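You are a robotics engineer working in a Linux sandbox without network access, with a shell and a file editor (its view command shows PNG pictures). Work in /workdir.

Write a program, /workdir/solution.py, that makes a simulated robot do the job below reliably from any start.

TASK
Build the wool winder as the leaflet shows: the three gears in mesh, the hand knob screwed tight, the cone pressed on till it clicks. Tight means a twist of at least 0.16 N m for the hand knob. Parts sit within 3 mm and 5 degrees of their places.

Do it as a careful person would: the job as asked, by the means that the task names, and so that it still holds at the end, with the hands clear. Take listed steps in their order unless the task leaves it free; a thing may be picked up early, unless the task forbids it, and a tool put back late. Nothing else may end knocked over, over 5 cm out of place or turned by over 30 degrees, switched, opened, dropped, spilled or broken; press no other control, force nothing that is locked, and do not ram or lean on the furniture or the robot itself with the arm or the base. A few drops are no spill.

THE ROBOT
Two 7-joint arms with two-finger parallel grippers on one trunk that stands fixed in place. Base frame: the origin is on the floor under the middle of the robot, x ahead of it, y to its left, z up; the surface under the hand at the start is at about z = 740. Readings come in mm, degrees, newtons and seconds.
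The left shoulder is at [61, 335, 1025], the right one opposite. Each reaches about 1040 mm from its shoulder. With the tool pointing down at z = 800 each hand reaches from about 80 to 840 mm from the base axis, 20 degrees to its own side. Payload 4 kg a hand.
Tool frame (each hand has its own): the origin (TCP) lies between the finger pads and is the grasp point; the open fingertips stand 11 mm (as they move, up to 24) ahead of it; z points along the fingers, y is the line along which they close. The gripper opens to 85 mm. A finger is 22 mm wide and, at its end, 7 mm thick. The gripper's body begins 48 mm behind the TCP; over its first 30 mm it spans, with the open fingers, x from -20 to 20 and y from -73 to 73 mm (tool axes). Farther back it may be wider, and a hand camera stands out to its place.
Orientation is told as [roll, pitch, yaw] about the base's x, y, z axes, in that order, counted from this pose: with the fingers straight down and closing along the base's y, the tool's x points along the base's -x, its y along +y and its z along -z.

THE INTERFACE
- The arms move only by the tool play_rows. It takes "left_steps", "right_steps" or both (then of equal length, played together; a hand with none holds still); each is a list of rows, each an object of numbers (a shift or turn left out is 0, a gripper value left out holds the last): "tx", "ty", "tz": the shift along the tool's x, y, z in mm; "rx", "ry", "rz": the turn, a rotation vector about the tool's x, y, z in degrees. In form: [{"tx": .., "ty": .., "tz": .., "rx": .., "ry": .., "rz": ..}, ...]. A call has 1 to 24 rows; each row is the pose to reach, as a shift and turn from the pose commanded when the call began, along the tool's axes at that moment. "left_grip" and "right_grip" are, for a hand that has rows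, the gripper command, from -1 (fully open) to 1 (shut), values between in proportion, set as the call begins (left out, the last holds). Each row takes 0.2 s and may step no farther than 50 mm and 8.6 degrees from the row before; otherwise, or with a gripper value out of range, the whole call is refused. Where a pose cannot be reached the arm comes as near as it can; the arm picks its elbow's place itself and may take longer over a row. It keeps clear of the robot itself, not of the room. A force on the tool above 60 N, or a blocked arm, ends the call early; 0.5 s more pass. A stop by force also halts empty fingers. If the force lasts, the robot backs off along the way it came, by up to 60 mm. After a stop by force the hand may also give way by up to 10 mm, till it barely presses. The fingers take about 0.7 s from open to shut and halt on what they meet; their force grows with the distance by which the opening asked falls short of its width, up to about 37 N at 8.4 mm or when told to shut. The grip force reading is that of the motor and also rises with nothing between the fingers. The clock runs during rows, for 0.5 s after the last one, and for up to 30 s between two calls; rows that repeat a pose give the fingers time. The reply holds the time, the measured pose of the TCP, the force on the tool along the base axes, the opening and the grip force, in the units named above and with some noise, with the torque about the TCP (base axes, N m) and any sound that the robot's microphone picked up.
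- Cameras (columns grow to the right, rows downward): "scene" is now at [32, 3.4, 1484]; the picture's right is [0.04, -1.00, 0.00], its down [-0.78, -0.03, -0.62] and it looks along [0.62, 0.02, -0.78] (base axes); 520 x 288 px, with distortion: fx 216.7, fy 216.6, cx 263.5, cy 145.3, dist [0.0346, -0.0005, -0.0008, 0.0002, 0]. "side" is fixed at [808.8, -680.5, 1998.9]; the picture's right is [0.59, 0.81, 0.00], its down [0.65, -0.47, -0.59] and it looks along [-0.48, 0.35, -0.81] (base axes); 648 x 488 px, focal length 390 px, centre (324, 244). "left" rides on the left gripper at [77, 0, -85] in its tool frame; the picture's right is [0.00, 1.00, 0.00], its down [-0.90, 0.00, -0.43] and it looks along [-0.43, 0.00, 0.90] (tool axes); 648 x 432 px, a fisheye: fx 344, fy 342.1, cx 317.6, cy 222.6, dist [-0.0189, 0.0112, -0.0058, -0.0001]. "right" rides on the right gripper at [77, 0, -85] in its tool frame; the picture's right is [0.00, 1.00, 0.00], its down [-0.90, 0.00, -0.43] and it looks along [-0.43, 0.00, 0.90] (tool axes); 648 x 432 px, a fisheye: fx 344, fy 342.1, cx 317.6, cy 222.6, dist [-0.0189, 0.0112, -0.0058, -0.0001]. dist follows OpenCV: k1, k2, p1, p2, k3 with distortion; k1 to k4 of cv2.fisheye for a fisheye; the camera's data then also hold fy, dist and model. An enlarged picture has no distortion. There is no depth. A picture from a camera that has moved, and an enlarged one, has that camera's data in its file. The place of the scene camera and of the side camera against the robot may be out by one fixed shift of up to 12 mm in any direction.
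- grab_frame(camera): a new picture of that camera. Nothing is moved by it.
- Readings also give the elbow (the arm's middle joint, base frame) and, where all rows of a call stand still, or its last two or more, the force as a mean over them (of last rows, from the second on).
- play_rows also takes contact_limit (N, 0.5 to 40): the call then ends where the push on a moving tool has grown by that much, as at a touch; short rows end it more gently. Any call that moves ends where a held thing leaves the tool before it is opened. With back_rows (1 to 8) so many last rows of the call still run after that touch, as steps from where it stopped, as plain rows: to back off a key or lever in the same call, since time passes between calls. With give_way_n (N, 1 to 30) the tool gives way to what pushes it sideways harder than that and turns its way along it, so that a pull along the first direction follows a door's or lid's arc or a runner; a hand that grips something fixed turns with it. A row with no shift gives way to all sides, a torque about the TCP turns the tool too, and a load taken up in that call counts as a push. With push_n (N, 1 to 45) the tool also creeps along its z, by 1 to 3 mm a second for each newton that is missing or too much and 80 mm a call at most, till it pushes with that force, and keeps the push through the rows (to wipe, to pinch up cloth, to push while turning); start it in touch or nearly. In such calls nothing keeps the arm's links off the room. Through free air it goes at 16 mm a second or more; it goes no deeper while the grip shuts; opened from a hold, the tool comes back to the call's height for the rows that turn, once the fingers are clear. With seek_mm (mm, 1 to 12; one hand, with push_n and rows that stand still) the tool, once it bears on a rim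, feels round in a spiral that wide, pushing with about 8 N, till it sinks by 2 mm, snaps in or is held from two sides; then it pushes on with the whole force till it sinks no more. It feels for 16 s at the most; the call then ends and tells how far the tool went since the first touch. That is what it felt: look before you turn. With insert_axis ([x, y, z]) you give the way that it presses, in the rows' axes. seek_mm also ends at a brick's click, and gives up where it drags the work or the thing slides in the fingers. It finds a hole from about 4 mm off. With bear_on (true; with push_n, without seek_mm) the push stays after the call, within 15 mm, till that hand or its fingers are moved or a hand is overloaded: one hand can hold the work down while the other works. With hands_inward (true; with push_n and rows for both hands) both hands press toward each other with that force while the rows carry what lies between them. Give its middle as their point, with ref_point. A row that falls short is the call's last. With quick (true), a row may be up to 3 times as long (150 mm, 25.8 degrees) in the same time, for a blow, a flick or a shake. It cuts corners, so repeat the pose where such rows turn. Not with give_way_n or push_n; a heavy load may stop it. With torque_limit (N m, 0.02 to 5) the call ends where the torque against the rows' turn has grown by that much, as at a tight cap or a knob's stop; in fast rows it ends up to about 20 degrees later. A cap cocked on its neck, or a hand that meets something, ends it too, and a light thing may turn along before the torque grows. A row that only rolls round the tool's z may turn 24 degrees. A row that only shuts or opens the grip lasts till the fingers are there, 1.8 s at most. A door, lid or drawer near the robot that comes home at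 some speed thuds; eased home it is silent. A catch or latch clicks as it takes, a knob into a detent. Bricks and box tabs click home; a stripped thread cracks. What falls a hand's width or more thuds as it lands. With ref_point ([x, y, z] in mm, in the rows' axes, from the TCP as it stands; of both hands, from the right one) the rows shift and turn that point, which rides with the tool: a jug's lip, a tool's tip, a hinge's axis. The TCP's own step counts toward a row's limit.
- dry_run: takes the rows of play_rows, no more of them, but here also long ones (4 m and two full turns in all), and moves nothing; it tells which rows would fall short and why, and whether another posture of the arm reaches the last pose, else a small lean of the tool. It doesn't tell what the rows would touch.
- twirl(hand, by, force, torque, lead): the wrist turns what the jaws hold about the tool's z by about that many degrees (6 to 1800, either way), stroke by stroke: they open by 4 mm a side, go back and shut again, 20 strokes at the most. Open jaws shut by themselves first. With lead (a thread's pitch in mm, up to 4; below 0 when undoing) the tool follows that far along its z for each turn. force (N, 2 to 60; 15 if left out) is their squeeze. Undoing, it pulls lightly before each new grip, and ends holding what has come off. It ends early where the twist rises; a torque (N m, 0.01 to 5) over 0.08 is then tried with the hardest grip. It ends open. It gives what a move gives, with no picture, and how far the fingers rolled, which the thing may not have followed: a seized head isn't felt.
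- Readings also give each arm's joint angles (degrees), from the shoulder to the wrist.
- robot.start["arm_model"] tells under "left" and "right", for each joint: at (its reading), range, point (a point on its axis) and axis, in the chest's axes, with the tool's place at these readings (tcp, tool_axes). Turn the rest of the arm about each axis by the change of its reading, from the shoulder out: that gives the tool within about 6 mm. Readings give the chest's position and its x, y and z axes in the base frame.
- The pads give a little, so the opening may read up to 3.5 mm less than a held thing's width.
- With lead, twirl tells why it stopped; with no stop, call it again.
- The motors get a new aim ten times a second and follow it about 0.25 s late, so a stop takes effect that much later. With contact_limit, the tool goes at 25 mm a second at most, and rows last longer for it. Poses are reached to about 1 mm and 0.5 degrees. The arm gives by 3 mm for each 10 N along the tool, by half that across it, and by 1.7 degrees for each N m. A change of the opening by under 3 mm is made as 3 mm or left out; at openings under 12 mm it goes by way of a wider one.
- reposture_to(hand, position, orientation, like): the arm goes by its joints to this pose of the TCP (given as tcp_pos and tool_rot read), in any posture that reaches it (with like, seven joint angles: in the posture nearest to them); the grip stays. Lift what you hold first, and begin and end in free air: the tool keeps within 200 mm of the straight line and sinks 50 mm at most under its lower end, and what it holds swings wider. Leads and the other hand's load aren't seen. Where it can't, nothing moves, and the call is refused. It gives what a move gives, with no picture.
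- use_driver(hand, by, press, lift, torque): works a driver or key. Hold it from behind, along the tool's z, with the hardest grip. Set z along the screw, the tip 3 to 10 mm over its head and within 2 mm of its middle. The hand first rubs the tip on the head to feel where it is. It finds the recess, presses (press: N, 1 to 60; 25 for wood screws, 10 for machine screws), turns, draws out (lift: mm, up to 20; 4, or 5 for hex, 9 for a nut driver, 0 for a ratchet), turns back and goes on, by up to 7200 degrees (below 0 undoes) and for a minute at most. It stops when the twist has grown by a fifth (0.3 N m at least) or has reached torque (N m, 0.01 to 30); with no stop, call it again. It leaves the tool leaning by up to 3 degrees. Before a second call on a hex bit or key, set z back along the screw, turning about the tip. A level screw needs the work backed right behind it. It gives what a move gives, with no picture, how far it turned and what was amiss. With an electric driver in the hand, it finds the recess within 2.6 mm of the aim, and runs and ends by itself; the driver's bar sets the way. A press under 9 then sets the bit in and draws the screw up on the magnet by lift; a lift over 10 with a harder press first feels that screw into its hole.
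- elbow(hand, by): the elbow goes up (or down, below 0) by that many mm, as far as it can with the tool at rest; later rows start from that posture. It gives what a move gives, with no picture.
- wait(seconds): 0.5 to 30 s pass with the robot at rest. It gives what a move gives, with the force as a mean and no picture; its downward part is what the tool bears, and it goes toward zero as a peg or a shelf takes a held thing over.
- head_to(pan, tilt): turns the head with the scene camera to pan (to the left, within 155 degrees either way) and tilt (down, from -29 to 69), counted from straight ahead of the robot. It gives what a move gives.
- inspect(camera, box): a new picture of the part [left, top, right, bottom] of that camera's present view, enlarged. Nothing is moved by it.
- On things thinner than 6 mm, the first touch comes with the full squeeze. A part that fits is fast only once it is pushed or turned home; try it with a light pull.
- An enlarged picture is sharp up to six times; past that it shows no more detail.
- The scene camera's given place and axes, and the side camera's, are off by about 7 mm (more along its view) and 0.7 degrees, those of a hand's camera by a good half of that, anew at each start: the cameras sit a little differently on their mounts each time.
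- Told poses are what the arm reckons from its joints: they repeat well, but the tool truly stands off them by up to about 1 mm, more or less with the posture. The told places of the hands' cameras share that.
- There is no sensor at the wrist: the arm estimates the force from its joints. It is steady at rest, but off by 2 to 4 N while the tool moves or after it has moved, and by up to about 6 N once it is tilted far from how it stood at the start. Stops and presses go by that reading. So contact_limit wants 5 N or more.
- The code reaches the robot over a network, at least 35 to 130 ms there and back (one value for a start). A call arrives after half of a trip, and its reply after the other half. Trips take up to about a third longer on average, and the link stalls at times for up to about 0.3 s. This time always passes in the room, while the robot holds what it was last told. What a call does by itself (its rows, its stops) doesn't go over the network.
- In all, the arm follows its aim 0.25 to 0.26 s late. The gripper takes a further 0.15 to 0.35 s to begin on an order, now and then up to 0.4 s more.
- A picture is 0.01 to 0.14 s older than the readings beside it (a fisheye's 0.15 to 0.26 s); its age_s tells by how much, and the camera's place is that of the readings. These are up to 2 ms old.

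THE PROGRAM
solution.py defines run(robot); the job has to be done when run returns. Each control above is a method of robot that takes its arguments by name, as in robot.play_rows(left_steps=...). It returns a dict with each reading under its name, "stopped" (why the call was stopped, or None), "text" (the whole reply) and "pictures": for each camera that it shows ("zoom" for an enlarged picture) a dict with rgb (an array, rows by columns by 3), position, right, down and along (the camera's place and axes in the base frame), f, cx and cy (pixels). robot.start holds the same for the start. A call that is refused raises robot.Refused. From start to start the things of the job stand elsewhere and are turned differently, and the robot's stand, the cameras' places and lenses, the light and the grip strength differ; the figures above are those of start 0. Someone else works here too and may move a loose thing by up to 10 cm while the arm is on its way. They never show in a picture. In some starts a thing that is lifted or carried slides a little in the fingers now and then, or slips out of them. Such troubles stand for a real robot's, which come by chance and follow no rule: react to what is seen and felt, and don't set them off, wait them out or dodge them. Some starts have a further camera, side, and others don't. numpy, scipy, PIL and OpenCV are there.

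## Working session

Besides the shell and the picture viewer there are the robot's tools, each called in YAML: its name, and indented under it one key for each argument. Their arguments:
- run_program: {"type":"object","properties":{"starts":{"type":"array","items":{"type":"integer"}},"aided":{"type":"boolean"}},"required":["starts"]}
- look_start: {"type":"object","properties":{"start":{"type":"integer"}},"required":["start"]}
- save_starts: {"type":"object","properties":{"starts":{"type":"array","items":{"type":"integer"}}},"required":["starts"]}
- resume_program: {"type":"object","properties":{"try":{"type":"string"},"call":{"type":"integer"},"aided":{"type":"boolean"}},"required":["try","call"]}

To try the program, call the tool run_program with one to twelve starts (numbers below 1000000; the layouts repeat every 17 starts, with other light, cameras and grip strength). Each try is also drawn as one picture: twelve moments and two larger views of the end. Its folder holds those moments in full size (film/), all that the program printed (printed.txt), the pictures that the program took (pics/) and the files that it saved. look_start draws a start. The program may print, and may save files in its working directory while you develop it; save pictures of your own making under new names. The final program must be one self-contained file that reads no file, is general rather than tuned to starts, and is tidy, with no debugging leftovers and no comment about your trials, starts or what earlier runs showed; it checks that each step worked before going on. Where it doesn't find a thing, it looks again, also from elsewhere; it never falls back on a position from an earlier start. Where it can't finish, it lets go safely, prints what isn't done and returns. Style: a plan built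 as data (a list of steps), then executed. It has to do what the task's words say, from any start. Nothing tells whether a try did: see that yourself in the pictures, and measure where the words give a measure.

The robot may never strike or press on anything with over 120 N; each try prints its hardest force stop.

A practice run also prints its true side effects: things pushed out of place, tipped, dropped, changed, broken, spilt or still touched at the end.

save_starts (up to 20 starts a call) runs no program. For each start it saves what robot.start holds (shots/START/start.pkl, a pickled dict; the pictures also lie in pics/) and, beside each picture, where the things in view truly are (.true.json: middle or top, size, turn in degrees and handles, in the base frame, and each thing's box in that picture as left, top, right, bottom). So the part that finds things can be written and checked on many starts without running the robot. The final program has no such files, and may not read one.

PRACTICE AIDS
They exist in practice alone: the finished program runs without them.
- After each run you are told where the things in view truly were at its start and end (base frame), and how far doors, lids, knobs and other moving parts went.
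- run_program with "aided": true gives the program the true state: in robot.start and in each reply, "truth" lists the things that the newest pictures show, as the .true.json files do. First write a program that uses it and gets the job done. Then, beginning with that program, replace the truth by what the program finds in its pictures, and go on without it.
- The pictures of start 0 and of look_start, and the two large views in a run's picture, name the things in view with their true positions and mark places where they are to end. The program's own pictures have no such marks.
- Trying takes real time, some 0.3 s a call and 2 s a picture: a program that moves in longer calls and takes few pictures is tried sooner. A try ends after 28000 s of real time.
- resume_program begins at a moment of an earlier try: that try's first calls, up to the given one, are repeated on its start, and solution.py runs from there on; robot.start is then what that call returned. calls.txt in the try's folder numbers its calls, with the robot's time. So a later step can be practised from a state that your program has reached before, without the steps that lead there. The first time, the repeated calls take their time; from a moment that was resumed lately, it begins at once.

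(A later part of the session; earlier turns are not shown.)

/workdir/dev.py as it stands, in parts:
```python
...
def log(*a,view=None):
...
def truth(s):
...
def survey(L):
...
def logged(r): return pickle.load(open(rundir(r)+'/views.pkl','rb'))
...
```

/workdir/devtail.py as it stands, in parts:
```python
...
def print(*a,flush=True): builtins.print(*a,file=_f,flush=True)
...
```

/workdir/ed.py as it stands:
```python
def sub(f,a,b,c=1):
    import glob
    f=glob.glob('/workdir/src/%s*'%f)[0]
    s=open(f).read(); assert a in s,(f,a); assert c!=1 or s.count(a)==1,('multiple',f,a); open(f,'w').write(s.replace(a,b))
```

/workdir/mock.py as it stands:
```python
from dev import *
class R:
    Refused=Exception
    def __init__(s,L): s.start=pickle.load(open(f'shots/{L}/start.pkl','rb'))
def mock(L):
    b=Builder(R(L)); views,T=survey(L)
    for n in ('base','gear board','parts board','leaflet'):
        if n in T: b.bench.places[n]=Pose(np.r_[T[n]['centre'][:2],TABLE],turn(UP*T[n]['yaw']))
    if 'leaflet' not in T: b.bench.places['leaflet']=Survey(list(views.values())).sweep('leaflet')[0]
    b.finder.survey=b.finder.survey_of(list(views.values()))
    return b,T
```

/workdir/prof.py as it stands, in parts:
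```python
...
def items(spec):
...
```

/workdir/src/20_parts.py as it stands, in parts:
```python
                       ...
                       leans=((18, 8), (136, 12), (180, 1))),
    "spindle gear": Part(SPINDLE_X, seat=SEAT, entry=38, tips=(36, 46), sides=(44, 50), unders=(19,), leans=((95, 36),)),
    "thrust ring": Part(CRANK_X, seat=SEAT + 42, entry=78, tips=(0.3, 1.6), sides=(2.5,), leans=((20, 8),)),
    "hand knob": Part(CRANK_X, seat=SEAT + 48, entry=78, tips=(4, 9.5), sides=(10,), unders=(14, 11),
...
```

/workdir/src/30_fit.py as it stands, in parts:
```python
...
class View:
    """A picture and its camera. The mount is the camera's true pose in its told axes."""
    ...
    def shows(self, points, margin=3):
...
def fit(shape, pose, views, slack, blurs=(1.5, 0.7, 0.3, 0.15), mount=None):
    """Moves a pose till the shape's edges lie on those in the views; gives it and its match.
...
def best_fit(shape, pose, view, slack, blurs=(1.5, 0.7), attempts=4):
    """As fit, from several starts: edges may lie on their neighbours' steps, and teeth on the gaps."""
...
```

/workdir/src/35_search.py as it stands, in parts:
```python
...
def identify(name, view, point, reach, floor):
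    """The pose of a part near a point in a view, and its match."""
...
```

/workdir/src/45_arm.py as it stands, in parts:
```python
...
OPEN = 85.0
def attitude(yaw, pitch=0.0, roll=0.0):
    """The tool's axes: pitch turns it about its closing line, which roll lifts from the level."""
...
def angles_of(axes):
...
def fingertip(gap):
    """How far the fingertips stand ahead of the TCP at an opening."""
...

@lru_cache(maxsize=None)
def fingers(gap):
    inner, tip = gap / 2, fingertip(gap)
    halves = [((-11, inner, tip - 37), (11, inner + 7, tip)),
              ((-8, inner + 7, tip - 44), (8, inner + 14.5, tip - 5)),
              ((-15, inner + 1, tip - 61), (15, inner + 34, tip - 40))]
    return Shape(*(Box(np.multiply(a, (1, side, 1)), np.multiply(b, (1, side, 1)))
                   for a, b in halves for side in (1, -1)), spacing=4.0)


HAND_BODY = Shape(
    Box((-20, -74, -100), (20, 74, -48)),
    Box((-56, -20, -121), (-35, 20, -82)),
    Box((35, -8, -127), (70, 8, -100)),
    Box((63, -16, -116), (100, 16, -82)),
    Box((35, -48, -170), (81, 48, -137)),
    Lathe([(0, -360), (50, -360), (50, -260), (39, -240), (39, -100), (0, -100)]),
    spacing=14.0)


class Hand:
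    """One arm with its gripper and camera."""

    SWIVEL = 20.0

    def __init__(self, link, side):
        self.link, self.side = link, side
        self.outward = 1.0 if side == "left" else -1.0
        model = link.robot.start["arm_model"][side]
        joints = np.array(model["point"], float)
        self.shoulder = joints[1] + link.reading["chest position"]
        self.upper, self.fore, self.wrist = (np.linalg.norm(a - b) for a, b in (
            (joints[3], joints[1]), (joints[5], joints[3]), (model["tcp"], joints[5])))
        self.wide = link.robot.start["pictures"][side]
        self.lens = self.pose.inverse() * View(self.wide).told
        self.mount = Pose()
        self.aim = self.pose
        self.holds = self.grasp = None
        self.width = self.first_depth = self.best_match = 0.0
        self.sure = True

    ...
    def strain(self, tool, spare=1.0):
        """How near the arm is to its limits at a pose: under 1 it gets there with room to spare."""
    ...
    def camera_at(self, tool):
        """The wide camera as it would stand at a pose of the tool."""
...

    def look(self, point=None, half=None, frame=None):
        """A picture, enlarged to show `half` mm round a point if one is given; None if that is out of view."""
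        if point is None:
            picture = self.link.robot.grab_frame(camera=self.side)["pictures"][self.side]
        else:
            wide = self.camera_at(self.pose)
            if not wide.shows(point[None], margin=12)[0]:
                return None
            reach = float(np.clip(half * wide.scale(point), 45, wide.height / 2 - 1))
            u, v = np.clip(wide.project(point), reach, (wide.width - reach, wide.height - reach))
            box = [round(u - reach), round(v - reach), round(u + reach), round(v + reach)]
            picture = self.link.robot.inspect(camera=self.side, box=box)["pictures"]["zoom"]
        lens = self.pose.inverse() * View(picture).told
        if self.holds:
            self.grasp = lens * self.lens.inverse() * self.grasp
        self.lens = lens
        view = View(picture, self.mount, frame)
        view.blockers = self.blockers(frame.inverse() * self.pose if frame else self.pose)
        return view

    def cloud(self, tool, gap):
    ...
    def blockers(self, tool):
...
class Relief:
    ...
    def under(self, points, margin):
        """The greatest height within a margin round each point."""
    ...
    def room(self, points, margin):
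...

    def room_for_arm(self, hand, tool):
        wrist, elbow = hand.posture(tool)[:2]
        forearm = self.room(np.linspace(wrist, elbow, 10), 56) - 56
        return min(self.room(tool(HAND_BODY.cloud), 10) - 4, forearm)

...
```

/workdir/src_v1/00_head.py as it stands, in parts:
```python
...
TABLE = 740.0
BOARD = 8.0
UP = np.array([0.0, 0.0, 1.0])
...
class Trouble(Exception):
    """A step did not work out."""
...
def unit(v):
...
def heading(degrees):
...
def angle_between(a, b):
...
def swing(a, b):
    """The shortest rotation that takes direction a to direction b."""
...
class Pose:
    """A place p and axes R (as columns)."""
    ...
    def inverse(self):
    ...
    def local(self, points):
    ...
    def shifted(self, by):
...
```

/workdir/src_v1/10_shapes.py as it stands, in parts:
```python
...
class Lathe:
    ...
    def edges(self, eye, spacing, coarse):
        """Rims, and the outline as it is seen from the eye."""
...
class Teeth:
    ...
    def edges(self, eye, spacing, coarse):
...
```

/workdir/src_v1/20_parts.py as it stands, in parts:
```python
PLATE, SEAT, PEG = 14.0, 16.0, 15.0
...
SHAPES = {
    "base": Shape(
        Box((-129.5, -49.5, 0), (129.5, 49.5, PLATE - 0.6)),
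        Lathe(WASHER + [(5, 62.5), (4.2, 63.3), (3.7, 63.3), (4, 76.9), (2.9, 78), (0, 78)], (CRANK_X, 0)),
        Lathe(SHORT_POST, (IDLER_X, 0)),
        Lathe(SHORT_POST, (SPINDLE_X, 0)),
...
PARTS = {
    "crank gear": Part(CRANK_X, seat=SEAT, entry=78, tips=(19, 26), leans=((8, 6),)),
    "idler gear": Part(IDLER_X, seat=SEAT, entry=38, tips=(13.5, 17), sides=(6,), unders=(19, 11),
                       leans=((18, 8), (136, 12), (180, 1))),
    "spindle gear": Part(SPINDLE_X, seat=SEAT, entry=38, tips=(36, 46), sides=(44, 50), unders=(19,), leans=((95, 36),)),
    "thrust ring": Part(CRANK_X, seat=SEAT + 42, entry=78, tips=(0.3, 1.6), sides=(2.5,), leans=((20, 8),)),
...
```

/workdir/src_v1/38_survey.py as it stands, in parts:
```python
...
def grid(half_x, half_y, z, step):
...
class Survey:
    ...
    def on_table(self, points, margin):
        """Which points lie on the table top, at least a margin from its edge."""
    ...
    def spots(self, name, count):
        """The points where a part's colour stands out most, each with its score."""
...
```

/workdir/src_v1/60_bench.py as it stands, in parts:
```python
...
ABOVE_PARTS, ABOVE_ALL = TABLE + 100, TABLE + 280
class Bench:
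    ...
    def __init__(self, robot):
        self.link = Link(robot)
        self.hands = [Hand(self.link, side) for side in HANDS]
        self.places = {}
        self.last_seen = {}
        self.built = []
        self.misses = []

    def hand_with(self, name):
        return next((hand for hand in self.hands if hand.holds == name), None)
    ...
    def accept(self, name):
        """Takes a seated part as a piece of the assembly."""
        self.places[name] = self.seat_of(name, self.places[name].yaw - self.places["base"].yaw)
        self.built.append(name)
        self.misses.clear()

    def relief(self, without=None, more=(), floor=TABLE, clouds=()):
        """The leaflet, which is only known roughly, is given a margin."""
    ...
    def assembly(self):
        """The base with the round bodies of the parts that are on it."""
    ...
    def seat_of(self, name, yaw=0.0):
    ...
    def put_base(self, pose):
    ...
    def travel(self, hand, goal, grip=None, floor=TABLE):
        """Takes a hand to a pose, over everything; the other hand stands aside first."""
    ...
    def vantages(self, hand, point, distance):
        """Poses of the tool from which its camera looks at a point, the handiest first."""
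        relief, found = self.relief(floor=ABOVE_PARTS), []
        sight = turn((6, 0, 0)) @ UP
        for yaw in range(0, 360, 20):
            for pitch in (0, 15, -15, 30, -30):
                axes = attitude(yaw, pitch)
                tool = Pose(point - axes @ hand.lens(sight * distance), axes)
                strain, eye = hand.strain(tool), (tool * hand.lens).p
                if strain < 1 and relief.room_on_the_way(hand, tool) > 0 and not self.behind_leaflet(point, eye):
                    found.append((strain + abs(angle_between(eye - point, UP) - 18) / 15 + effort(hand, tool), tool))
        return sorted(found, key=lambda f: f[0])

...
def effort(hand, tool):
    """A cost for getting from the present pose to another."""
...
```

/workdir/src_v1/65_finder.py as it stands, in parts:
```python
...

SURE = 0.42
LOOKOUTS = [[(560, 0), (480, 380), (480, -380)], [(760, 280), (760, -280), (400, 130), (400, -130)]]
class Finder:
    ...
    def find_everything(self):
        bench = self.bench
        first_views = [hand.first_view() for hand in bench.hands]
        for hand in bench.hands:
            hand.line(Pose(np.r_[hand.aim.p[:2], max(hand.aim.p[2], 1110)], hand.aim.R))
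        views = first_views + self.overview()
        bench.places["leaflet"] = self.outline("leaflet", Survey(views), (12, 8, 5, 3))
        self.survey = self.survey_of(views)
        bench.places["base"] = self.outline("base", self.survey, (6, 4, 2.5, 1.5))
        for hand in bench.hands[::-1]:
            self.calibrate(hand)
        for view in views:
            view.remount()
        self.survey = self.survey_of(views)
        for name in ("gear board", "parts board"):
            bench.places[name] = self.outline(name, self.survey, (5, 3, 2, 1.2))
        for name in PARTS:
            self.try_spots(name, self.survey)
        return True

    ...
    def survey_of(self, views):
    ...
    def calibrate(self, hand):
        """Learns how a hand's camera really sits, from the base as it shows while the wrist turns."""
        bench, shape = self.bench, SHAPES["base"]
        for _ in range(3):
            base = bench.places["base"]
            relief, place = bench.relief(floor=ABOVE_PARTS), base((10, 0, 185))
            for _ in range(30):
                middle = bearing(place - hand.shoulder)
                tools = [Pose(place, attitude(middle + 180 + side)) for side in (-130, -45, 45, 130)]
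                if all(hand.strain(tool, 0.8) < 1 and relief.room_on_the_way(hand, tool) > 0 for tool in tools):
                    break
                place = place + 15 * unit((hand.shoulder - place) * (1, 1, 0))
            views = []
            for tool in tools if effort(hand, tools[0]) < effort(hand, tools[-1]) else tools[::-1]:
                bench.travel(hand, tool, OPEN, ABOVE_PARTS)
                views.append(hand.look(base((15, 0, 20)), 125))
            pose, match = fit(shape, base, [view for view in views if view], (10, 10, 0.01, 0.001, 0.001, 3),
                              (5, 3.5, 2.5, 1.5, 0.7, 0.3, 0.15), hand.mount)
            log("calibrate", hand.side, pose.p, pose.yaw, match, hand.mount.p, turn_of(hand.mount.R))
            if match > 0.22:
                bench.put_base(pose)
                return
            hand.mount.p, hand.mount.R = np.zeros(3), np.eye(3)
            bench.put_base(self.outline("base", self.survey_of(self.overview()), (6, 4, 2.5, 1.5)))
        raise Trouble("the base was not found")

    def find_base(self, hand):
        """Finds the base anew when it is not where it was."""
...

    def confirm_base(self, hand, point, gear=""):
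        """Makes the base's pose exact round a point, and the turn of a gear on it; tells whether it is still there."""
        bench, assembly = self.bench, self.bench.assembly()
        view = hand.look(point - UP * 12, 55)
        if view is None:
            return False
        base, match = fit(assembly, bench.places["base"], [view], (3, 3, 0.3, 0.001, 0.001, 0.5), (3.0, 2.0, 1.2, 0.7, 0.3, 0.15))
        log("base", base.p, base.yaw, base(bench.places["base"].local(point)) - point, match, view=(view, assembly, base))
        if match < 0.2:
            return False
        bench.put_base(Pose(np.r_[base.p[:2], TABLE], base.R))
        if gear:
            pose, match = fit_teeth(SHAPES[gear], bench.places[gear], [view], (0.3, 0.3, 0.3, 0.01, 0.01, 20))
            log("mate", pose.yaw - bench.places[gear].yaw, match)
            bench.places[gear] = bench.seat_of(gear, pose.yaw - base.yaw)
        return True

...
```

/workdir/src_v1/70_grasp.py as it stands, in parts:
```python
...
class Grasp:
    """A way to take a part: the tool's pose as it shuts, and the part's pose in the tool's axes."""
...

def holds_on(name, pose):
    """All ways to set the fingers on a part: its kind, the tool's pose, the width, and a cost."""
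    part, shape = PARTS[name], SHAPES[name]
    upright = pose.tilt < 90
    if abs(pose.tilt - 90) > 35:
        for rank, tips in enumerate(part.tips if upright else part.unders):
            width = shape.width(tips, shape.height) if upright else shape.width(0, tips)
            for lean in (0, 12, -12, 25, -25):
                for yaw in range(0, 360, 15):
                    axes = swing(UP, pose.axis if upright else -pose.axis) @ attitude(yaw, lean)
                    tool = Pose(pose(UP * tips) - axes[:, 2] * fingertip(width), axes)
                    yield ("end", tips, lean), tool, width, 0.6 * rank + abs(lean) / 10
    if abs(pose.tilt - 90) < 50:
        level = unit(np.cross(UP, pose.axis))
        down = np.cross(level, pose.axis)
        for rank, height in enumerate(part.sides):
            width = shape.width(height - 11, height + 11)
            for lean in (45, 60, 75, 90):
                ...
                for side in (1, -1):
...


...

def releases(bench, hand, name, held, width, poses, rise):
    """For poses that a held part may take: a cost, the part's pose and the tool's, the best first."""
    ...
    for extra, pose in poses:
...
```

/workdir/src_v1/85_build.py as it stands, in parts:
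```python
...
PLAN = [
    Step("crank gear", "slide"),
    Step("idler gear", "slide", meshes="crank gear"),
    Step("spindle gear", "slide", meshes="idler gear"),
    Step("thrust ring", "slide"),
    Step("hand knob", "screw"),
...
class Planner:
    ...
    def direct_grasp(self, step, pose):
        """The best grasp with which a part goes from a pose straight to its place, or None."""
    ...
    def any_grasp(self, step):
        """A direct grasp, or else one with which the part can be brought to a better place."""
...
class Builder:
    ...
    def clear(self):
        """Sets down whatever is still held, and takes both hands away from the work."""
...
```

```bash
cd /workdir; python3 - <<'E'
from ed import sub
sub('45','''    def look(self, point=None, half=None, frame=None):
        """A picture, enlarged to show `half` mm round a point if one is given; None if that is out of view."""
''','''    def look(self, point=None, half=None, in_tool_axes=False):
        """A picture, enlarged to show `half` mm round a point if one is given; None if that is out of view.

        The camera's told place wanders a little against the tool's; a held part is kept fixed against it.
        """
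''')
sub('45','''        lens = self.pose.inverse() * View(picture).told
        if self.holds:
            self.grasp = lens * self.lens.inverse() * self.grasp
        self.lens = lens
        view = View(picture, self.mount, frame)
        view.blockers = self.blockers(frame.inverse() * self.pose if frame else self.pose)
        return view
''','''        view = View(picture, self.mount, self.pose if in_tool_axes else None)
        tool = Pose() if in_tool_axes else self.pose
        if self.holds:
            self.grasp = self.grasp.shifted(tool.local(view.told.p) - self.lens.p)
        self.lens = tool.inverse() * view.told
        view.blockers = self.blockers(tool)
        return view
''')
s=open('src/65_finder.py').read()
i=s.index('    def confirm_base(')
s=s[:i]+'''    def look(self, hand, point, half, past):
        """A close view, in which all parts but those that are looked at may hide edges."""
        view = hand.look(point, half)
        if view:
            view.blockers += [(SHAPES[name], pose) for name, pose in self.bench.places.items()
                              if name in (*PARTS, "base") and name not in past]
        return view

    def fit_base(self, view):
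        """Makes the base's pose exact in a view; tells whether it is still there."""
        bench = self.bench
        base, match = fit(bench.assembly(), bench.places["base"], [view], (3, 3, 0.2, 0.001, 0.001, 0.5),
                          (3.0, 2.0, 1.2, 0.7, 0.3, 0.15))
        log("base", base.p, base.yaw, base.p - bench.places["base"].p, match, view=(view, bench.assembly(), base))
        if match > BASE_SEEN:
            bench.put_base(Pose(np.r_[base.p[:2], TABLE], base.R))
        return match > BASE_SEEN

    def confirm_base(self, hand, point, gear=""):
        """Makes the base's pose exact round a point, and the turn of a gear on it; tells whether it is still there."""
        bench = self.bench
        view = self.look(hand, point - UP * 12, 55, past=("base", *bench.built))
        if not (view and self.fit_base(view)):
            return False
        if gear:
            pose, match = best_fit(SHAPES[gear], bench.places[gear], view, (0.3, 0.3, 0.3, 0.01, 0.01, 20), attempts=1)
            log("mate", pose.yaw - bench.places[gear].yaw, match)
            bench.places[gear] = bench.seat_of(gear, pose.yaw - bench.places["base"].yaw)
        return True

    def check_post(self, name, hand=None, yaw=0.0):
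        """Looks whether a part is on its post, and how high; tells whether it was seen."""
        bench, shape, part = self.bench, SHAPES[name], PARTS[name]
        point = bench.seat_of(name)(shape.middle)
        if hand is None or angle_between(hand.pose.axis, -UP) > 30:
            hand = self.bring_eye(point, 230, afresh=True) or hand
        view = hand and self.look(hand, point + UP * 4, max(shape.size + 16, 55), past=("base", name, *bench.built))
        if not view:
            return False
        view.blockers.append((shape, bench.seat_of(name, yaw)))
        if not self.fit_base(view):
            self.find_base(hand)
        view.blockers[-1:] = [(SHAPES[other], bench.places[other]) for other in ("base", *bench.built)]
        found = []
        for height in sorted({0.0, 3.5, 7.0, 12.0, part.entry - part.seat}):
            start = bench.seat_of(name, yaw).shifted(UP * height)
            found.append(best_fit(shape, start, view, (0.7, 0.7, 3, 1.5, 1.5, 10), attempts=1))
            if found[-1][1] > 0.54:
                break
        pose, match = max(found, key=lambda f: f[1])
        log("POST", name, pose.p - bench.seat_of(name).p, pose.tilt, pose.yaw - bench.places["base"].yaw, match, len(found), view=(view, shape, pose))
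        if match > SURE:
            bench.places[name], self.close_views[name] = pose, view
        return match > SURE

    def find(self, name):
        """Looks for a part where it was last seen, then over the whole table, then from other places."""
        bench = self.bench
        near = bench.last_seen.get(name)
        if near is not None and np.linalg.norm((near - bench.seat_of(name).p)[:2]) < 25 and self.check_post(name):
            return
        rounds = [lambda: self.views_over([near[:2]])] * (near is not None) + [self.overview]
        rounds += [lambda places=places: self.views_over(places) for places in LOOKOUTS]
        blanks = []
        for take_views in rounds:
            views = take_views()
            if views and self.try_spots(name, self.survey_of(views), blanks):
                return
        raise Trouble(f"the {name} was not found")

    def views_over(self, places):
        hands = (self.bring_eye(np.array([x, y, TABLE]), 360, afresh=True) for x, y in places)
        return [hand.look() for hand in hands if hand]

    def bring_eye(self, point, distance, afresh):
        """A hand whose camera sees a point well, moved there if need be; None if neither gets there."""
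        bench = self.bench
        around = point + np.array([45 * heading(a) for a in range(0, 360, 45)])
        relief = bench.relief()
        for hand in bench.hands:
            view = hand.camera_at(hand.pose)
            view.blockers = hand.blockers(hand.pose)
            sight = view.camera.p - point
            if (not afresh and 200 < np.linalg.norm(sight) < distance + 80 and 8 < angle_between(sight, UP) < 32
                    and view.shows(around, 25).all() and not relief.screens(point, view.camera.p)):
                return hand
        ways = [(cost - point[1] * hand.outward / 300, hand, tool)
                for hand in bench.hands for cost, tool in bench.vantages(hand, point, distance)[:1]]
        if not ways:
            return None
        _, hand, tool = min(ways, key=lambda way: way[0])
        bench.travel(hand, tool, OPEN, ABOVE_PARTS)
        return hand

    def try_spots(self, name, survey, blanks):
        """Examines the spots that have a part's colour, the likeliest first, till one is the part.

        Blanks are the spots at which it has been sought in vain; the list grows.
        """
        bench, shape = self.bench, SHAPES[name]
        taken = [pose(SHAPES[other].middle) for other, pose in bench.places.items() if other in PARTS]
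        taken += [bench.seat_of(other).p for other in PARTS if other != name]
        relief = bench.relief()

        def count_near(point, others):
            return sum(np.linalg.norm((point - other)[:2]) < 18 for other in others)

        def promise(spot):
            score, point = spot
            unlikely = (count_near(point, taken) > 0, not self.survey.on_table(point[None], 30)[0],
                        *[(np.abs(bench.places["leaflet"].local(point)[:2]) < (220, 100)).all()] * 2)
            return score * 0.35 ** (sum(unlikely) + count_near(point, blanks))

        reach = 0.7 * shape.size + 10
        for score, point in sorted(survey.spots(name, 24), key=promise, reverse=True)[:4]:
            hand = self.bring_eye(point, 290, afresh=count_near(point, blanks) > 0)
            view = hand and self.look(hand, point, shape.size + 0.8 * reach, past=())
            blanks.append(point)
            if not view:
                continue
            floor = float(np.median(relief.under(point * (1, 1, 0) + grid(20, 20, 0, 10), 2)))
            pose, match = identify(name, view, point, reach, min(floor + 2, ABOVE_PARTS))
            log("spot", name, score, point, pose(shape.middle), pose.tilt, match, view=(view, shape, pose))
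            middle = pose(shape.middle)
            if match > SURE and np.linalg.norm((middle - point)[:2]) < reach + 25 and middle[2] > TABLE - 4:
                bench.places[name], self.close_views[name] = pose, view
                return True
        return False

    def confirm(self, name, hand):
        """Makes a part's pose exact with a view from close above; tells whether it is still there."""
        shape, before = SHAPES[name], self.bench.places[name]
        view = self.look(hand, before(shape.middle), shape.size + 10, past=(name,))
        if view is None:
            return False
        if view.shows(before(shape.edges(before.local(view.camera.p), 2.5)[0])).mean() < 0.3:
            log("hidden", name, view=(view, shape, before))
            return True
        pose, match = best_fit(shape, before, view, (4, 4, 3, 4, 4, 6), (2.0, 1.2, 0.7))
        if match < SURE:
            log("gone", name, match, view=(view, shape, pose))
            return False
        if name in self.close_views:
            both, shared = fit(shape, pose, [view, self.close_views[name]], (3, 3, 3, 3, 3, 3), (1.0, 0.6, 0.3, 0.15))
            pose = both if shared > 0.85 * match else pose
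        raw = pose
        floor = min([TABLE, TABLE + BOARD] + [TABLE + PEG] * (name == "thrust ring"), key=lambda z: abs(z - pose.p[2]))
        if pose.tilt < 8 and abs(pose.p[2] - floor) < 3:
            level = Pose(np.r_[pose.p[:2], floor], swing(pose.axis, UP) @ pose.R)
            level, level_match = best_fit(shape, level, view, (3, 3, 0.3, 0.05, 0.05, 3), (1.0, 0.6), attempts=1)
            pose = level if level_match > match - 0.08 else pose
            log("  level", raw.tilt, raw.p[2] - floor, match, level_match)
        log("confirm", name, pose.p, pose.tilt, pose.p - before.p, raw.p[2] - pose.p[2], match, view=(view, shape, pose))
        self.bench.places[name], self.close_views[name] = pose, view
        return True
'''
s=s.replace('SURE = 0.42','SURE, BASE_SEEN = 0.38, 0.2')
s=s.replace('''        for name in PARTS:
            self.try_spots(name, self.survey)''','''        for name in sorted(PARTS, key=lambda name: -SHAPES[name].size):
            self.try_spots(name, self.survey, [])''')
s=s.replace('if match > 0.22:','if match > BASE_SEEN:')
open('src/65_finder.py','w').write(s)
sub('45','''    def room_for_arm(self''','''    def screens(self, point, eye):
        """Whether something stands in the line of sight to a point."""
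        return self.room(point + np.outer(np.arange(16.0, 130, 4), unit(eye - point)), 6) < 0

    def room_for_arm(self''')
sub('60','''        relief, found = self.relief(floor=ABOVE_PARTS), []
        sight''','''        relief, things, found = self.relief(floor=ABOVE_PARTS), self.relief(), []
        sight''')
sub('60','''                    found.append((strain + abs(angle_between(eye - point, UP) - 18) / 15 + effort(hand, tool), tool))''',
'''                    slant = abs(angle_between(eye - point, UP) - 18) / 15
                    found.append((strain + slant + 1.5 * things.screens(point, eye) + effort(hand, tool), tool))''')
E
cat pickv.py; python3 - <<'E'
import sys; sys.path.insert(0,'/workdir')
from dev import *
for n in PARTS: print(n, round(SHAPES[n].size,1))
E
```

```text
from prof import *
def pick(name,whats,k,tol=4,runs=None):
    out=[]
    for r in runs or sorted(glob.glob('runs/016_start*/views.pkl')):
        r=r.split('/')[1]; V=logged(r+'/'); c={}
        for n,d in V.items():
            if d['name']==name and d['what'] in whats and c.get(d['what'],0)<k and d['truth'] and (d['what']=='held' or np.linalg.norm(Pose(*d['pose'])(SHAPES[name].middle)-d['truth']['centre'])<tol):
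                c[d['what']]=c.get(d['what'],0)+1; v,nm,p,d=replay(r+'/',n,d); out.append((v,p,d))
    return out
if __name__=='__main__':
    I=pick('winding cone',('spot','confirm','held'),1); print(len(I),I[0][2]['truth'])
    pr=[(7.3, 0.9), (8.6, 0), (17, 0), (18.2, 1), (13.5, 81), (15, 87), (12, 90), (0, 90)]
    s,P=multi(pr,[(v,p) for v,p,d in I],fixed=[(1,1),(7,1)])
    print([np.round(p(UP*45)-d['truth']['centre'],0).tolist() for p,(v,_,d) in zip(P,I) if d['what']!='held'])
    show([overlay(I[k][0],[(s,P[k])],spacing=2) for k in (0,1,2,3,4,7)],3,k=0.7)
crank gear 60.4
idler gear 26.8
spindle gear 35.2
thrust ring 13.1
hand knob 15.5
platter 42.1
winding cone 48.0
yarn guide 42.5
```

```bash
cd /workdir; python3 - <<'E'
from dev import *
for L in range(17):
    T=truth(L); print(L, ' | '.join('%s %s t%s'%(n.split()[-1] if 'gear' not in n else n.split()[0], ','.join(str(int(x)) for x in T[n]['centre']), T[n]['tilt']) for n in PARTS if n in T))
E
grep -v "cand" runs/016_start12/log.txt | grep -i -n "spindle" | head -12 | cut -c1-200; grep -v cand runs/016_start16/log.txt | grep -i "thrust" | head -20 | cut -c1-200
```

```text
0 crank 701,245,769 t0 | idler 555,306,759 t19 | spindle 586,195,778 t0 | ring 655,-406,757 t0 | knob 475,-365,748 t0 | platter 650,-288,758 t0 | cone 510,-284,760 t87 | guide 725,-404,790 t0
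1 crank 689,298,769 t0 | idler 481,358,759 t17 | spindle 544,116,770 t0 | ring 592,-341,757 t0 | knob 429,-291,748 t0 | platter 645,-245,758 t0 | cone 536,-272,764 t93 | guide 664,-316,789 t0
2 crank 664,338,769 t0 | idler 563,331,760 t0 | spindle 605,214,778 t0 | ring 640,-280,757 t0 | knob 485,-253,748 t0 | platter 696,-163,758 t0 | cone 554,-195,764 t93 | guide 697,-377,750 t86
3 crank 721,293,769 t0 | idler 533,259,760 t0 | spindle 584,136,778 t0 | ring 640,-380,757 t0 | knob 465,-372,748 t0 | platter 672,-268,758 t0 | cone 555,-283,764 t93 | guide 600,-461,749 t86
4 crank 732,287,769 t0 | idler 546,299,760 t0 | spindle 594,41,753 t102 | ring 640,-380,757 t0 | knob 501,-339,748 t0 | platter 695,-285,758 t0 | cone 552,-268,764 t93 | guide 651,-418,789 t0
5 crank 697,285,769 t0 | idler 540,291,760 t0 | spindle 669,166,770 t0 | ring 664,-282,757 t0 | knob 476,-259,748 t0 | platter 705,-200,758 t0 | cone 562,-169,764 t93 | guide 707,-305,789 t0
6 crank 740,359,769 t0 | idler 614,348,760 t0 | spindle 609,277,778 t0 | ring 640,-280,757 t0 | knob 492,-260,748 t0 | platter 695,-185,758 t0 | cone 491,-150,760 t98 | guide 651,-329,781 t0
7 crank 666,360,769 t0 | idler 515,407,759 t19 | spindle 538,235,778 t0 | ring 590,-280,757 t0 | knob 426,-259,748 t0 | platter 607,-157,758 t0 | cone 425,-148,756 t93 | guide 705,-314,755 t96
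8 crank 629,314,769 t0 | idler 498,385,760 t0 | spindle 537,261,778 t0 | ring 588,-292,757 t0 | knob 430,-234,748 t0 | platter 654,-204,758 t0 | cone 526,-200,764 t93 | guide 657,-305,790 t0
9 crank 640,421,769 t0 | idler 495,453,760 t0 | spindle 526,273,778 t0 | ring 600,-234,757 t0 | knob 434,-226,748 t0 | platter 621,-142,758 t0 | cone 420,-122,756 t93 | guide 538,-262,789 t0
10 crank 588,-273,769 t0 | idler 730,-350,760 t0 | spindle 730,-260,778 t0 | ring 666,291,757 t0 | knob 814,270,748 t0 | platter 594,168,758 t0 | cone 738,211,764 t93 | guide 758,323,789 t0
11 crank 623,425,769 t0 | idler 510,421,760 t0 | spindle 502,267,778 t0 | ring 587,-238,757 t0 | knob 493,-255,756 t0 | platter 594,-143,758 t0 | cone 454,-155,760 t98 | guide 687,-260,789 t0
12 crank 608,324,769 t0 | idler 488,308,760 t0 | spindle 613,111,759 t86 | ring 593,-332,757 t0 | knob 461,-350,748 t0 | platter 655,-241,758 t0 | cone 433,-295,756 t93 | guide 637,-349,789 t0
13 crank 677,222,769 t0 | idler 557,242,760 t0 | spindle 619,84,778 t0 | ring 638,-435,757 t0 | knob 545,-382,756 t0 | platter 700,-345,758 t0 | cone 586,-330,793 t0 | guide 707,-446,790 t0
14 crank 654,305,769 t0 | idler 481,269,760 t0 | spindle 511,180,778 t0 | ring 590,-380,757 t0 | knob 418,-338,748 t0 | platter 659,-225,757 t11 | cone 507,-255,764 t93 | guide 486,-462,750 t86
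15 crank 652,445,769 t0 | idler 485,451,760 t0 | spindle 513,284,778 t0 | ring 565,-242,757 t0 | knob 514,-273,756 t0 | platter 608,-141,758 t0 | cone 498,-157,764 t93 | guide 614,-244,789 t0
16 crank 738,301,769 t0 | idler 605,340,760 t0 | spindle 608,241,778 t0 | ring 704,-290,757 t0 | knob 527,-236,748 t0 | platter 729,-196,758 t0 | cone 638,-194,793 t0 | guide 747,-323,789 t0
14:#24 c47 t114 spot spindle gear 0.42 [ 592. -328.  760.] [ 590.34 -316.13  797.17] 23.91 0.18  |err [ -23. -427.   38.] tilt 86
15:#29 c51 t126 spot spindle gear 0.37 [612. 132. 760.] [613.96 111.54 759.1 ] 85.98 0.65  |err [1. 1. 0.] tilt 86
45:spindle gear: no way to take it was found
46:#97 c111 t236 spot spindle gear 0.46 [612. 128. 760.] [613.66 110.97 759.05] 85.33 0.56  |err [ 1. -0.  0.] tilt 86
47:spindle gear: no way to take it was found
48:#106 c114 t241 spot spindle gear 0.45 [612. 128. 760.] [613.29 110.11 757.02] 83.93 0.52  |err [ 0. -1. -2.] tilt 86
49:spindle gear: no way to take it was found
50:#115 c117 t245 spot spindle gear 0.47 [612. 124. 760.] [614.   110.87 759.31] 85.33 0.56  |err [ 1. -0.  0.] tilt 86
51:spindle gear: no way to take it was found
52:#124 c120 t249 spot spindle gear 0.46 [612. 128. 760.] [613.8  110.95 759.36] 85.32 0.56  |err [ 1. -0.  0.] tilt 86
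53:spindle gear: no way to take it was found
54:#133 c123 t253 spot spindle gear 0.45 [612. 124. 760.] [613.74 110.92 759.29] 85.33 0.56  |err [ 1. -0.  0.] tilt 86
#27 c45 t101 spot thrust ring 0.38 [ 700. -288.  758.] [ 703.63 -289.66  756.33] 0.37 0.54  |err [-0.  0. -1.] tilt 0
#94 c136 t246 grasp thrust ring right ('end', 0.3, -25) [-90.   -25.03  -0.37] 50.0 3.17 None 
#95 c141 t260 confirm thrust ring [ 703.37 -288.55  754.99] 0.01 [-0.24  1.11  1.16] -0.87 0.67  |err [-1.  1.  0.] tilt 0
#96 c144 t265 confirm thrust ring [ 703.39 -288.94  755.  ] 0.0 [ 0.02 -0.39  0.01] -0.04 0.68  |err [-1.  1.  1.] tilt 0
thrust ring: the fingers did not shut on it as they should
#106 c151 t276 spot thrust ring 0.43 [ 700. -288.  758.] [ 704.8  -289.97  755.55] 0.64 0.5  |err [-0.  0. -1.] tilt 0
#107 c151 t276 grasp thrust ring right ('end', 1.6, -25) [-30.   -25.61  -0.19] 50.0 3.72 None 
#108 c153 t281 confirm thrust ring [ 703.29 -289.17  755.  ] 0.01 [-1.53  0.82  1.95] -1.1 0.7  |err [-2.  1.  0.] tilt 0
#109 c156 t286 confirm thrust ring [ 703.64 -289.59  755.  ] 0.01 [ 0.36 -0.42  0.01] 0.01 0.73  |err [-1.  0.  1.] tilt 0
thrust ring: the fingers did not shut on it as they should
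#119 c162 t296 spot thrust ring 0.47 [ 708. -284.  758.] [ 712.65 -285.89  755.94] 0.95 0.51  |err [-0.  0. -1.] tilt 0
thrust ring: no way to take it was found
#128 c165 t300 spot thrust ring 0.46 [ 708. -284.  758.] [ 712.62 -285.56  756.3 ] 0.85 0.51  |err [-0.  0. -1.] tilt 0
thrust ring: no way to take it was found
#137 c168 t304 spot thrust ring 0.45 [ 708. -284.  758.] [ 712.91 -286.12  755.56] 1.05 0.52  |err [-0. -0. -1.] tilt 0
#138 c168 t304 grasp thrust ring right ('end', 1.6, 12) [-180.     11.67    0.99] 50.0 2.65 None 
#139 c171 t313 confirm thrust ring [ 711.35 -285.18  755.  ] 0.0 [-1.55  0.99  1.94] 0.75 0.6  |err [-2.  1.  0.] tilt 0
#140 c174 t319 confirm thrust ring [ 710.24 -285.17  752.16] 3.45 [-1.11  0.01 -2.83] 0.0 0.46  |err [-3.  1. -2.] tilt 0
thrust ring: it lies otherwise than was thought
thrust ring: no way to take it was found
```

```bash
cd /workdir; cat > mock2.py <<'E'
from mock import *
def full(L):
    """bench with parts as the 016 run (or truth) found them"""
    b,T=mock(L)
    r=glob.glob('runs/*_start%d/views.pkl'%L); found={}
    for f in sorted(r)[::-1]:
        for n,d in logged(f.split('/')[1]+'/').items():
            if d['what']=='spot' and d['name'] not in found and np.linalg.norm(Pose(*d['pose'])(SHAPES[d['name']].middle)-T[d['name']]['centre'])<5: found[d['name']]=Pose(*d['pose'])
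    for n in PARTS:
        if T[n]['tilt']==0: found[n]=Pose(np.array(T[n]['centre'])-SHAPES[n].middle,found[n].R if n in found and n=='crank gear' else None)
        if T[n]['tilt']==0: found[n].p[2]=min((740,748,755),key=lambda z:abs(z-found[n].p[2]))
        if n in found: b.bench.places[n]=found[n]
    return b,T
def plan_map(b,f='v/a.png'):
    h=b.bench.relief().heights; im=np.uint8(np.clip((h-TABLE)*2+40*(h>TABLE),0,255))[100:520,100:700][::-1,::-1]
    Image.fromarray(cv2.resize(im,None,fx=2,fy=2,interpolation=0)).save(f)
E
python3 - <<'E'
from mock2 import *
b,T=full(16); be=b.bench; name='thrust ring'; pose=be.places[name]
around,bare=be.relief(name,[(name,pose)]),be.relief(name); h=be.hands[1]
for kind,tool,width,cost in holds_on(name,pose):
    if kind[1]==PARTS[name].tips[0] and kind[2]==0: print(kind,angles_of(tool.R)[0].round(),round(bare.room(tool(fingers(round(width)).cloud),2),1),round(h.strain(tool),2),round(h.strain(tool.shifted(UP*90),.6),2),round(around.room_for_arm(h,tool),1),round(around.room(tool(fingers(37).cloud),2),1))
print(h.upper,h.fore,h.wrist,h.shoulder); plan_map(b)
E
```

```text
('end', 0.3, 0) 0.0 7.3 2.96 2.31 26.1 8.4
('end', 0.3, 0) 15.0 7.3 1000000.0 600000.0 -7.9 8.4
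('end', 0.3, 0) 30.0 -35.7 3.34 1.6 -7.9 -34.6
('end', 0.3, 0) 45.0 -35.7 1.02 0.57 -7.9 -34.6
('end', 0.3, 0) 60.0 -35.7 0.6 0.34 -7.9 -34.6
('end', 0.3, 0) 75.0 -35.7 0.43 0.25 -7.9 -34.6
('end', 0.3, 0) 90.0 0.3 0.33 0.19 -7.9 8.4
('end', 0.3, 0) 105.0 7.3 0.27 0.16 44.1 8.4
('end', 0.3, 0) 120.0 7.3 0.24 0.14 26.1 8.4
('end', 0.3, 0) 135.0 7.3 0.24 0.14 26.1 8.4
('end', 0.3, 0) 150.0 7.3 0.24 0.14 26.1 8.4
('end', 0.3, 0) 165.0 7.3 0.24 0.14 26.1 8.4
('end', 0.3, 0) -180.0 7.3 0.24 0.14 44.1 8.4
('end', 0.3, 0) -165.0 7.3 0.24 0.14 -7.9 8.4
('end', 0.3, 0) -150.0 -35.7 0.24 0.14 -7.9 -34.6
('end', 0.3, 0) -135.0 -35.7 0.24 0.14 -7.9 -34.6
('end', 0.3, 0) -120.0 -35.7 0.24 0.14 -7.9 -34.6
('end', 0.3, 0) -105.0 -35.7 0.24 0.14 -7.9 -34.6
('end', 0.3, 0) -90.0 0.3 0.24 0.14 -7.9 8.4
('end', 0.3, 0) -75.0 7.3 0.27 0.16 26.1 8.4
('end', 0.3, 0) -60.0 7.3 0.33 0.2 19.1 8.4
('end', 0.3, 0) -45.0 7.3 0.42 0.26 19.1 8.4
('end', 0.3, 0) -30.0 7.3 0.59 0.37 26.1 8.4
('end', 0.3, 0) -15.0 7.3 0.98 0.64 26.1 8.4
420.8046815328936 314.3845416047042 309.50006462034867 [  56.3 -334.  1024.7]
```

View /workdir/v/a.png

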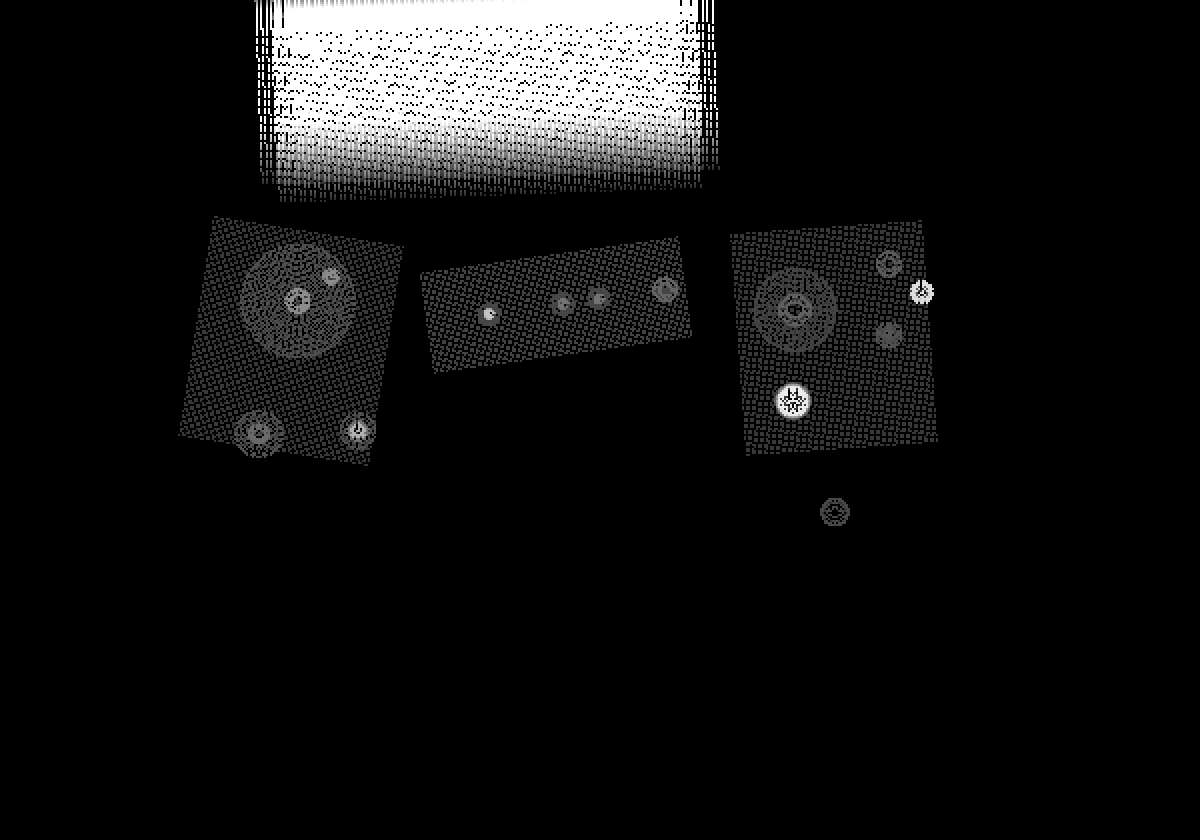

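```bash
cd /workdir; python3 - <<'E'
from ed import sub
# ---------------- parts
sub('20','sides=(44, 50), unders=(19,), leans=((95, 36),)','sides=(44, 51, 26, 6), unders=(19,), leans=((86, 36), (102, 36))')
sub('20','tips=(0.3, 1.6), sides=(2.5,), leans=((20, 8),)','tips=(-1.5, 0.6), sides=(2.5,), leans=((20, 8), (90, 12))')
# ---------------- grasps
s=open('src/70_grasp.py').read()
i=s.index('def holds_on('); j=s.index('def releases(')
s=s[:i]+'''@lru_cache(maxsize=None)
def side_width(name, height, lean, inset):
    """The width between fingers that take a part from the side; 0 if they would meet a thicker bit by their edges."""
    shape = SHAPES[name]
    x, y, z = (shape.cloud - UP * height).T
    cosine, sine = math.cos(math.radians(lean)), math.sin(math.radians(lean))
    across, behind = np.abs(x * cosine - z * sine), inset + x * sine + z * cosine
    firm, touched = (np.max(2 * y[(across < 11 + rim) & (behind > -rim) & (behind < 40)], initial=0) for rim in (-1.5, 1.5))
    return firm if touched < firm + 2 else 0.0


def holds_on(name, pose):
    """All ways to set the fingers on a part: its kind, the tool's pose, the width, and a cost."""
    part, shape = PARTS[name], SHAPES[name]
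    upright = pose.tilt < 90
    if abs(pose.tilt - 90) > 35:
        for rank, tips in enumerate(part.tips if upright else part.unders):
            width = shape.width(tips, shape.height) if upright else shape.width(0, tips)
            for lean in (0, 12, -12, 25, -25):
                for yaw in range(0, 360, 15):
                    axes = swing(UP, pose.axis if upright else -pose.axis) @ attitude(yaw, lean)
                    tool = Pose(pose(UP * tips) - axes[:, 2] * fingertip(width), axes)
                    yield ("end", tips, lean), tool, width, 0.6 * rank + abs(lean) / 10
    if abs(pose.tilt - 90) < 50:
        level = unit(np.cross(UP, pose.axis))
        down = np.cross(level, pose.axis)
        for (rank, height), lean, inset in product(enumerate(part.sides), (45, 60, 75, 90), (14, 10, 7, 5, 3.5, 2)):
            width = side_width(name, height, lean, inset)
            along = -pose.axis * math.cos(math.radians(lean)) + down * math.sin(math.radians(lean))
            for side in (1, -1) if width else ():
                axes = np.c_[np.cross(side * level, along), side * level, along]
                tool = Pose(pose(UP * height) - along * (fingertip(width) - inset), axes)
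                yield ("side", height, lean, side, inset), tool, width, 0.5 * rank + abs(lean - 60) / 60 + 5 / inset


def grasps(bench, name, pose):
    """The grasps that are in reach and clear of everything, the best first."""
    around, bare = bench.relief(name, [(name, pose)]), bench.relief(name)
    found = []
    for kind, tool, width, cost in holds_on(name, pose):
        if bare.room(tool(fingers(round(width)).cloud), 2) < 0.3:
            continue
        cost += 1.5 * sum(np.linalg.norm(miss.p - tool.p) < 8 and abs(miss.R[:, 1] @ tool.R[:, 1]) > 0.9
                          and miss.axis @ tool.axis > 0.98 for miss in bench.misses)
        cost += 1.0 * bench.vain.count(kind[:3])
        for hand in bench.hands:
            strain = max(hand.strain(tool), hand.strain(tool.shifted(UP * 90), 0.6))
            if strain >= 1 or around.room_for_arm(hand, tool) < 0:
                continue
            for spare in (24, 16, 11, 32, 42):
                opening = min(width + spare, OPEN)
                cloud = tool(fingers(round(opening)).cloud)
                if (around if opening > width + 10 else bare).room(cloud, 2) > 0.3:
                    tight = 0.7 * (around.room(cloud, 6) < 0.3) + abs(24 - spare) / 20
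                    blind = 0.6 * bare.screens(pose(SHAPES[name].middle), tool(hand.lens.p))
                    found.append(Grasp(hand, tool, tool.inverse() * pose, width, opening, kind,
                                       cost + strain + tight + blind + effort(hand, tool)))
                    break
    return sorted(found, key=lambda grasp: grasp.cost)


'''+s[j:]
s=s.replace("\n\n\n\nMEETING","\n\n\nMEETING")
open('src/70_grasp.py','w').write(s)
sub('60','''        self.misses = []
''','''        self.misses = []
        self.vain = []
''')
sub('60','''        self.misses.clear()
''','''        self.misses.clear()
        self.vain.clear()
''')
E
python3 - <<'E'
from mock2 import *
for n in PARTS:
    for h in PARTS[n].sides: print(n,h,[[round(side_width(n,h,l,i)) for i in (14,10,7,5,3.5,2)] for l in (45,60,75,90)])
for L in (4,12):
    b,T=full(L); be=b.bench; name='spindle gear'
    for n in ('crank gear','idler gear'): be.places[n]=be.seat_of(n); be.built.append(n)
    pose=be.places[name]; print(L,pose.p,pose.axis,pose(SHAPES[name].cloud)[:,2].min())
    t=time.time(); G=grasps(be,name,pose); print(len(G),time.time()-t,[(g.hand.side,g.kind,round(g.cost,1)) for g in G[:8]])
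    g=b.planner.direct_grasp(PLAN[2],pose); print('direct',g and (g.hand.side,g.kind))
    try: g=b.planner.any_grasp(PLAN[2]); print('any',g and (g.hand.side,g.kind))
    except Trouble as e: print(e); be.places[name]=pose
    plan_map(b)
E
```

```text
idler gear 6 [[47, 47, 47, 47, 47, 47], [47, 47, 47, 47, 47, 47], [47, 47, 47, 47, 47, 47], [47, 47, 47, 47, 47, 47]]
spindle gear 44 [[0, 0, 14, 14, 14, 14], [0, 0, 14, 14, 14, 14], [14, 14, 14, 14, 14, 14], [14, 14, 14, 14, 14, 13]]
spindle gear 51 [[14, 14, 14, 14, 14, 14], [14, 14, 14, 14, 14, 14], [14, 14, 14, 14, 14, 14], [14, 14, 14, 14, 14, 13]]
spindle gear 26 [[35, 0, 0, 21, 21, 21], [0, 0, 0, 0, 21, 21], [0, 0, 0, 21, 21, 21], [21, 21, 21, 21, 21, 21]]
spindle gear 6 [[35, 35, 35, 35, 35, 35], [35, 35, 35, 35, 35, 35], [35, 35, 35, 35, 35, 35], [35, 35, 35, 35, 35, 35]]
thrust ring 2.5 [[26, 26, 26, 26, 26, 26], [26, 26, 26, 26, 26, 26], [26, 26, 26, 26, 26, 26], [26, 26, 26, 26, 26, 26]]
hand knob 10 [[28, 28, 28, 28, 28, 28], [28, 28, 28, 28, 28, 28], [28, 28, 28, 28, 28, 28], [28, 28, 28, 28, 28, 28]]
platter 3 [[82, 82, 82, 82, 82, 82], [82, 82, 82, 82, 82, 82], [82, 82, 82, 82, 82, 82], [82, 82, 82, 82, 82, 82]]
winding cone 45 [[33, 32, 32, 32, 31, 31], [32, 32, 32, 32, 32, 31], [32, 32, 32, 32, 32, 32], [32, 32, 32, 32, 32, 32]]
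winding cone 58 [[31, 31, 30, 30, 30, 30], [31, 31, 31, 30, 30, 30], [31, 31, 31, 31, 30, 30], [31, 31, 31, 31, 31, 31]]
winding cone 32 [[34, 34, 34, 33, 33, 33], [34, 34, 34, 34, 33, 33], [34, 34, 34, 34, 34, 34], [34, 34, 34, 34, 34, 34]]
yarn guide 70.5 [[22, 22, 22, 22, 22, 22], [22, 22, 22, 22, 22, 22], [22, 22, 22, 22, 22, 22], [22, 22, 22, 22, 22, 22]]
yarn guide 44 [[0, 0, 0, 0, 0, 0], [0, 0, 0, 0, 0, 0], [16, 16, 16, 16, 16, 16], [16, 16, 16, 16, 16, 16]]
4 [589.42  69.6  757.44] [ 0.15 -0.97 -0.2 ] 737.7620943386577
101 0.1913917064666748 [('left', ('side', 44, 90, -1, 5), np.float64(2.2)), ('right', ('side', 44, 90, 1, 5), np.float64(2.4)), ('right', ('side', 44, 75, 1, 3.5), np.float64(2.6)), ('left', ('side', 44, 90, -1, 3.5), np.float64(2.7)), ('right', ('side', 44, 90, 1, 3.5), np.float64(2.9)), ('right', ('side', 6, 60, 1, 10), np.float64(2.9)), ('right', ('side', 44, 90, -1, 5), np.float64(3.0)), ('right', ('side', 44, 75, -1, 3.5), np.float64(3.1))]
direct ('right', ('side', 44, 75, -1, 3.5))
any ('right', ('side', 44, 75, -1, 3.5))
12 [607.77 141.33 756.97] [ 0.2  -0.98  0.07] 739.3690589941032
84 0.16395258903503418 [('left', ('side', 6, 60, -1, 10), np.float64(3.4)), ('left', ('side', 6, 75, -1, 5), np.float64(3.4)), ('left', ('side', 6, 90, -1, 7), np.float64(3.5)), ('left', ('side', 6, 75, -1, 14), np.float64(3.5)), ('left', ('side', 26, 60, -1, 3.5), np.float64(3.6)), ('left', ('side', 6, 60, -1, 7), np.float64(3.6)), ('right', ('side', 6, 60, 1, 10), np.float64(3.6)), ('left', ('side', 6, 75, -1, 10), np.float64(3.6))]
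direct ('left', ('side', 26, 60, -1, 3.5))
any ('left', ('side', 26, 60, -1, 3.5))
```

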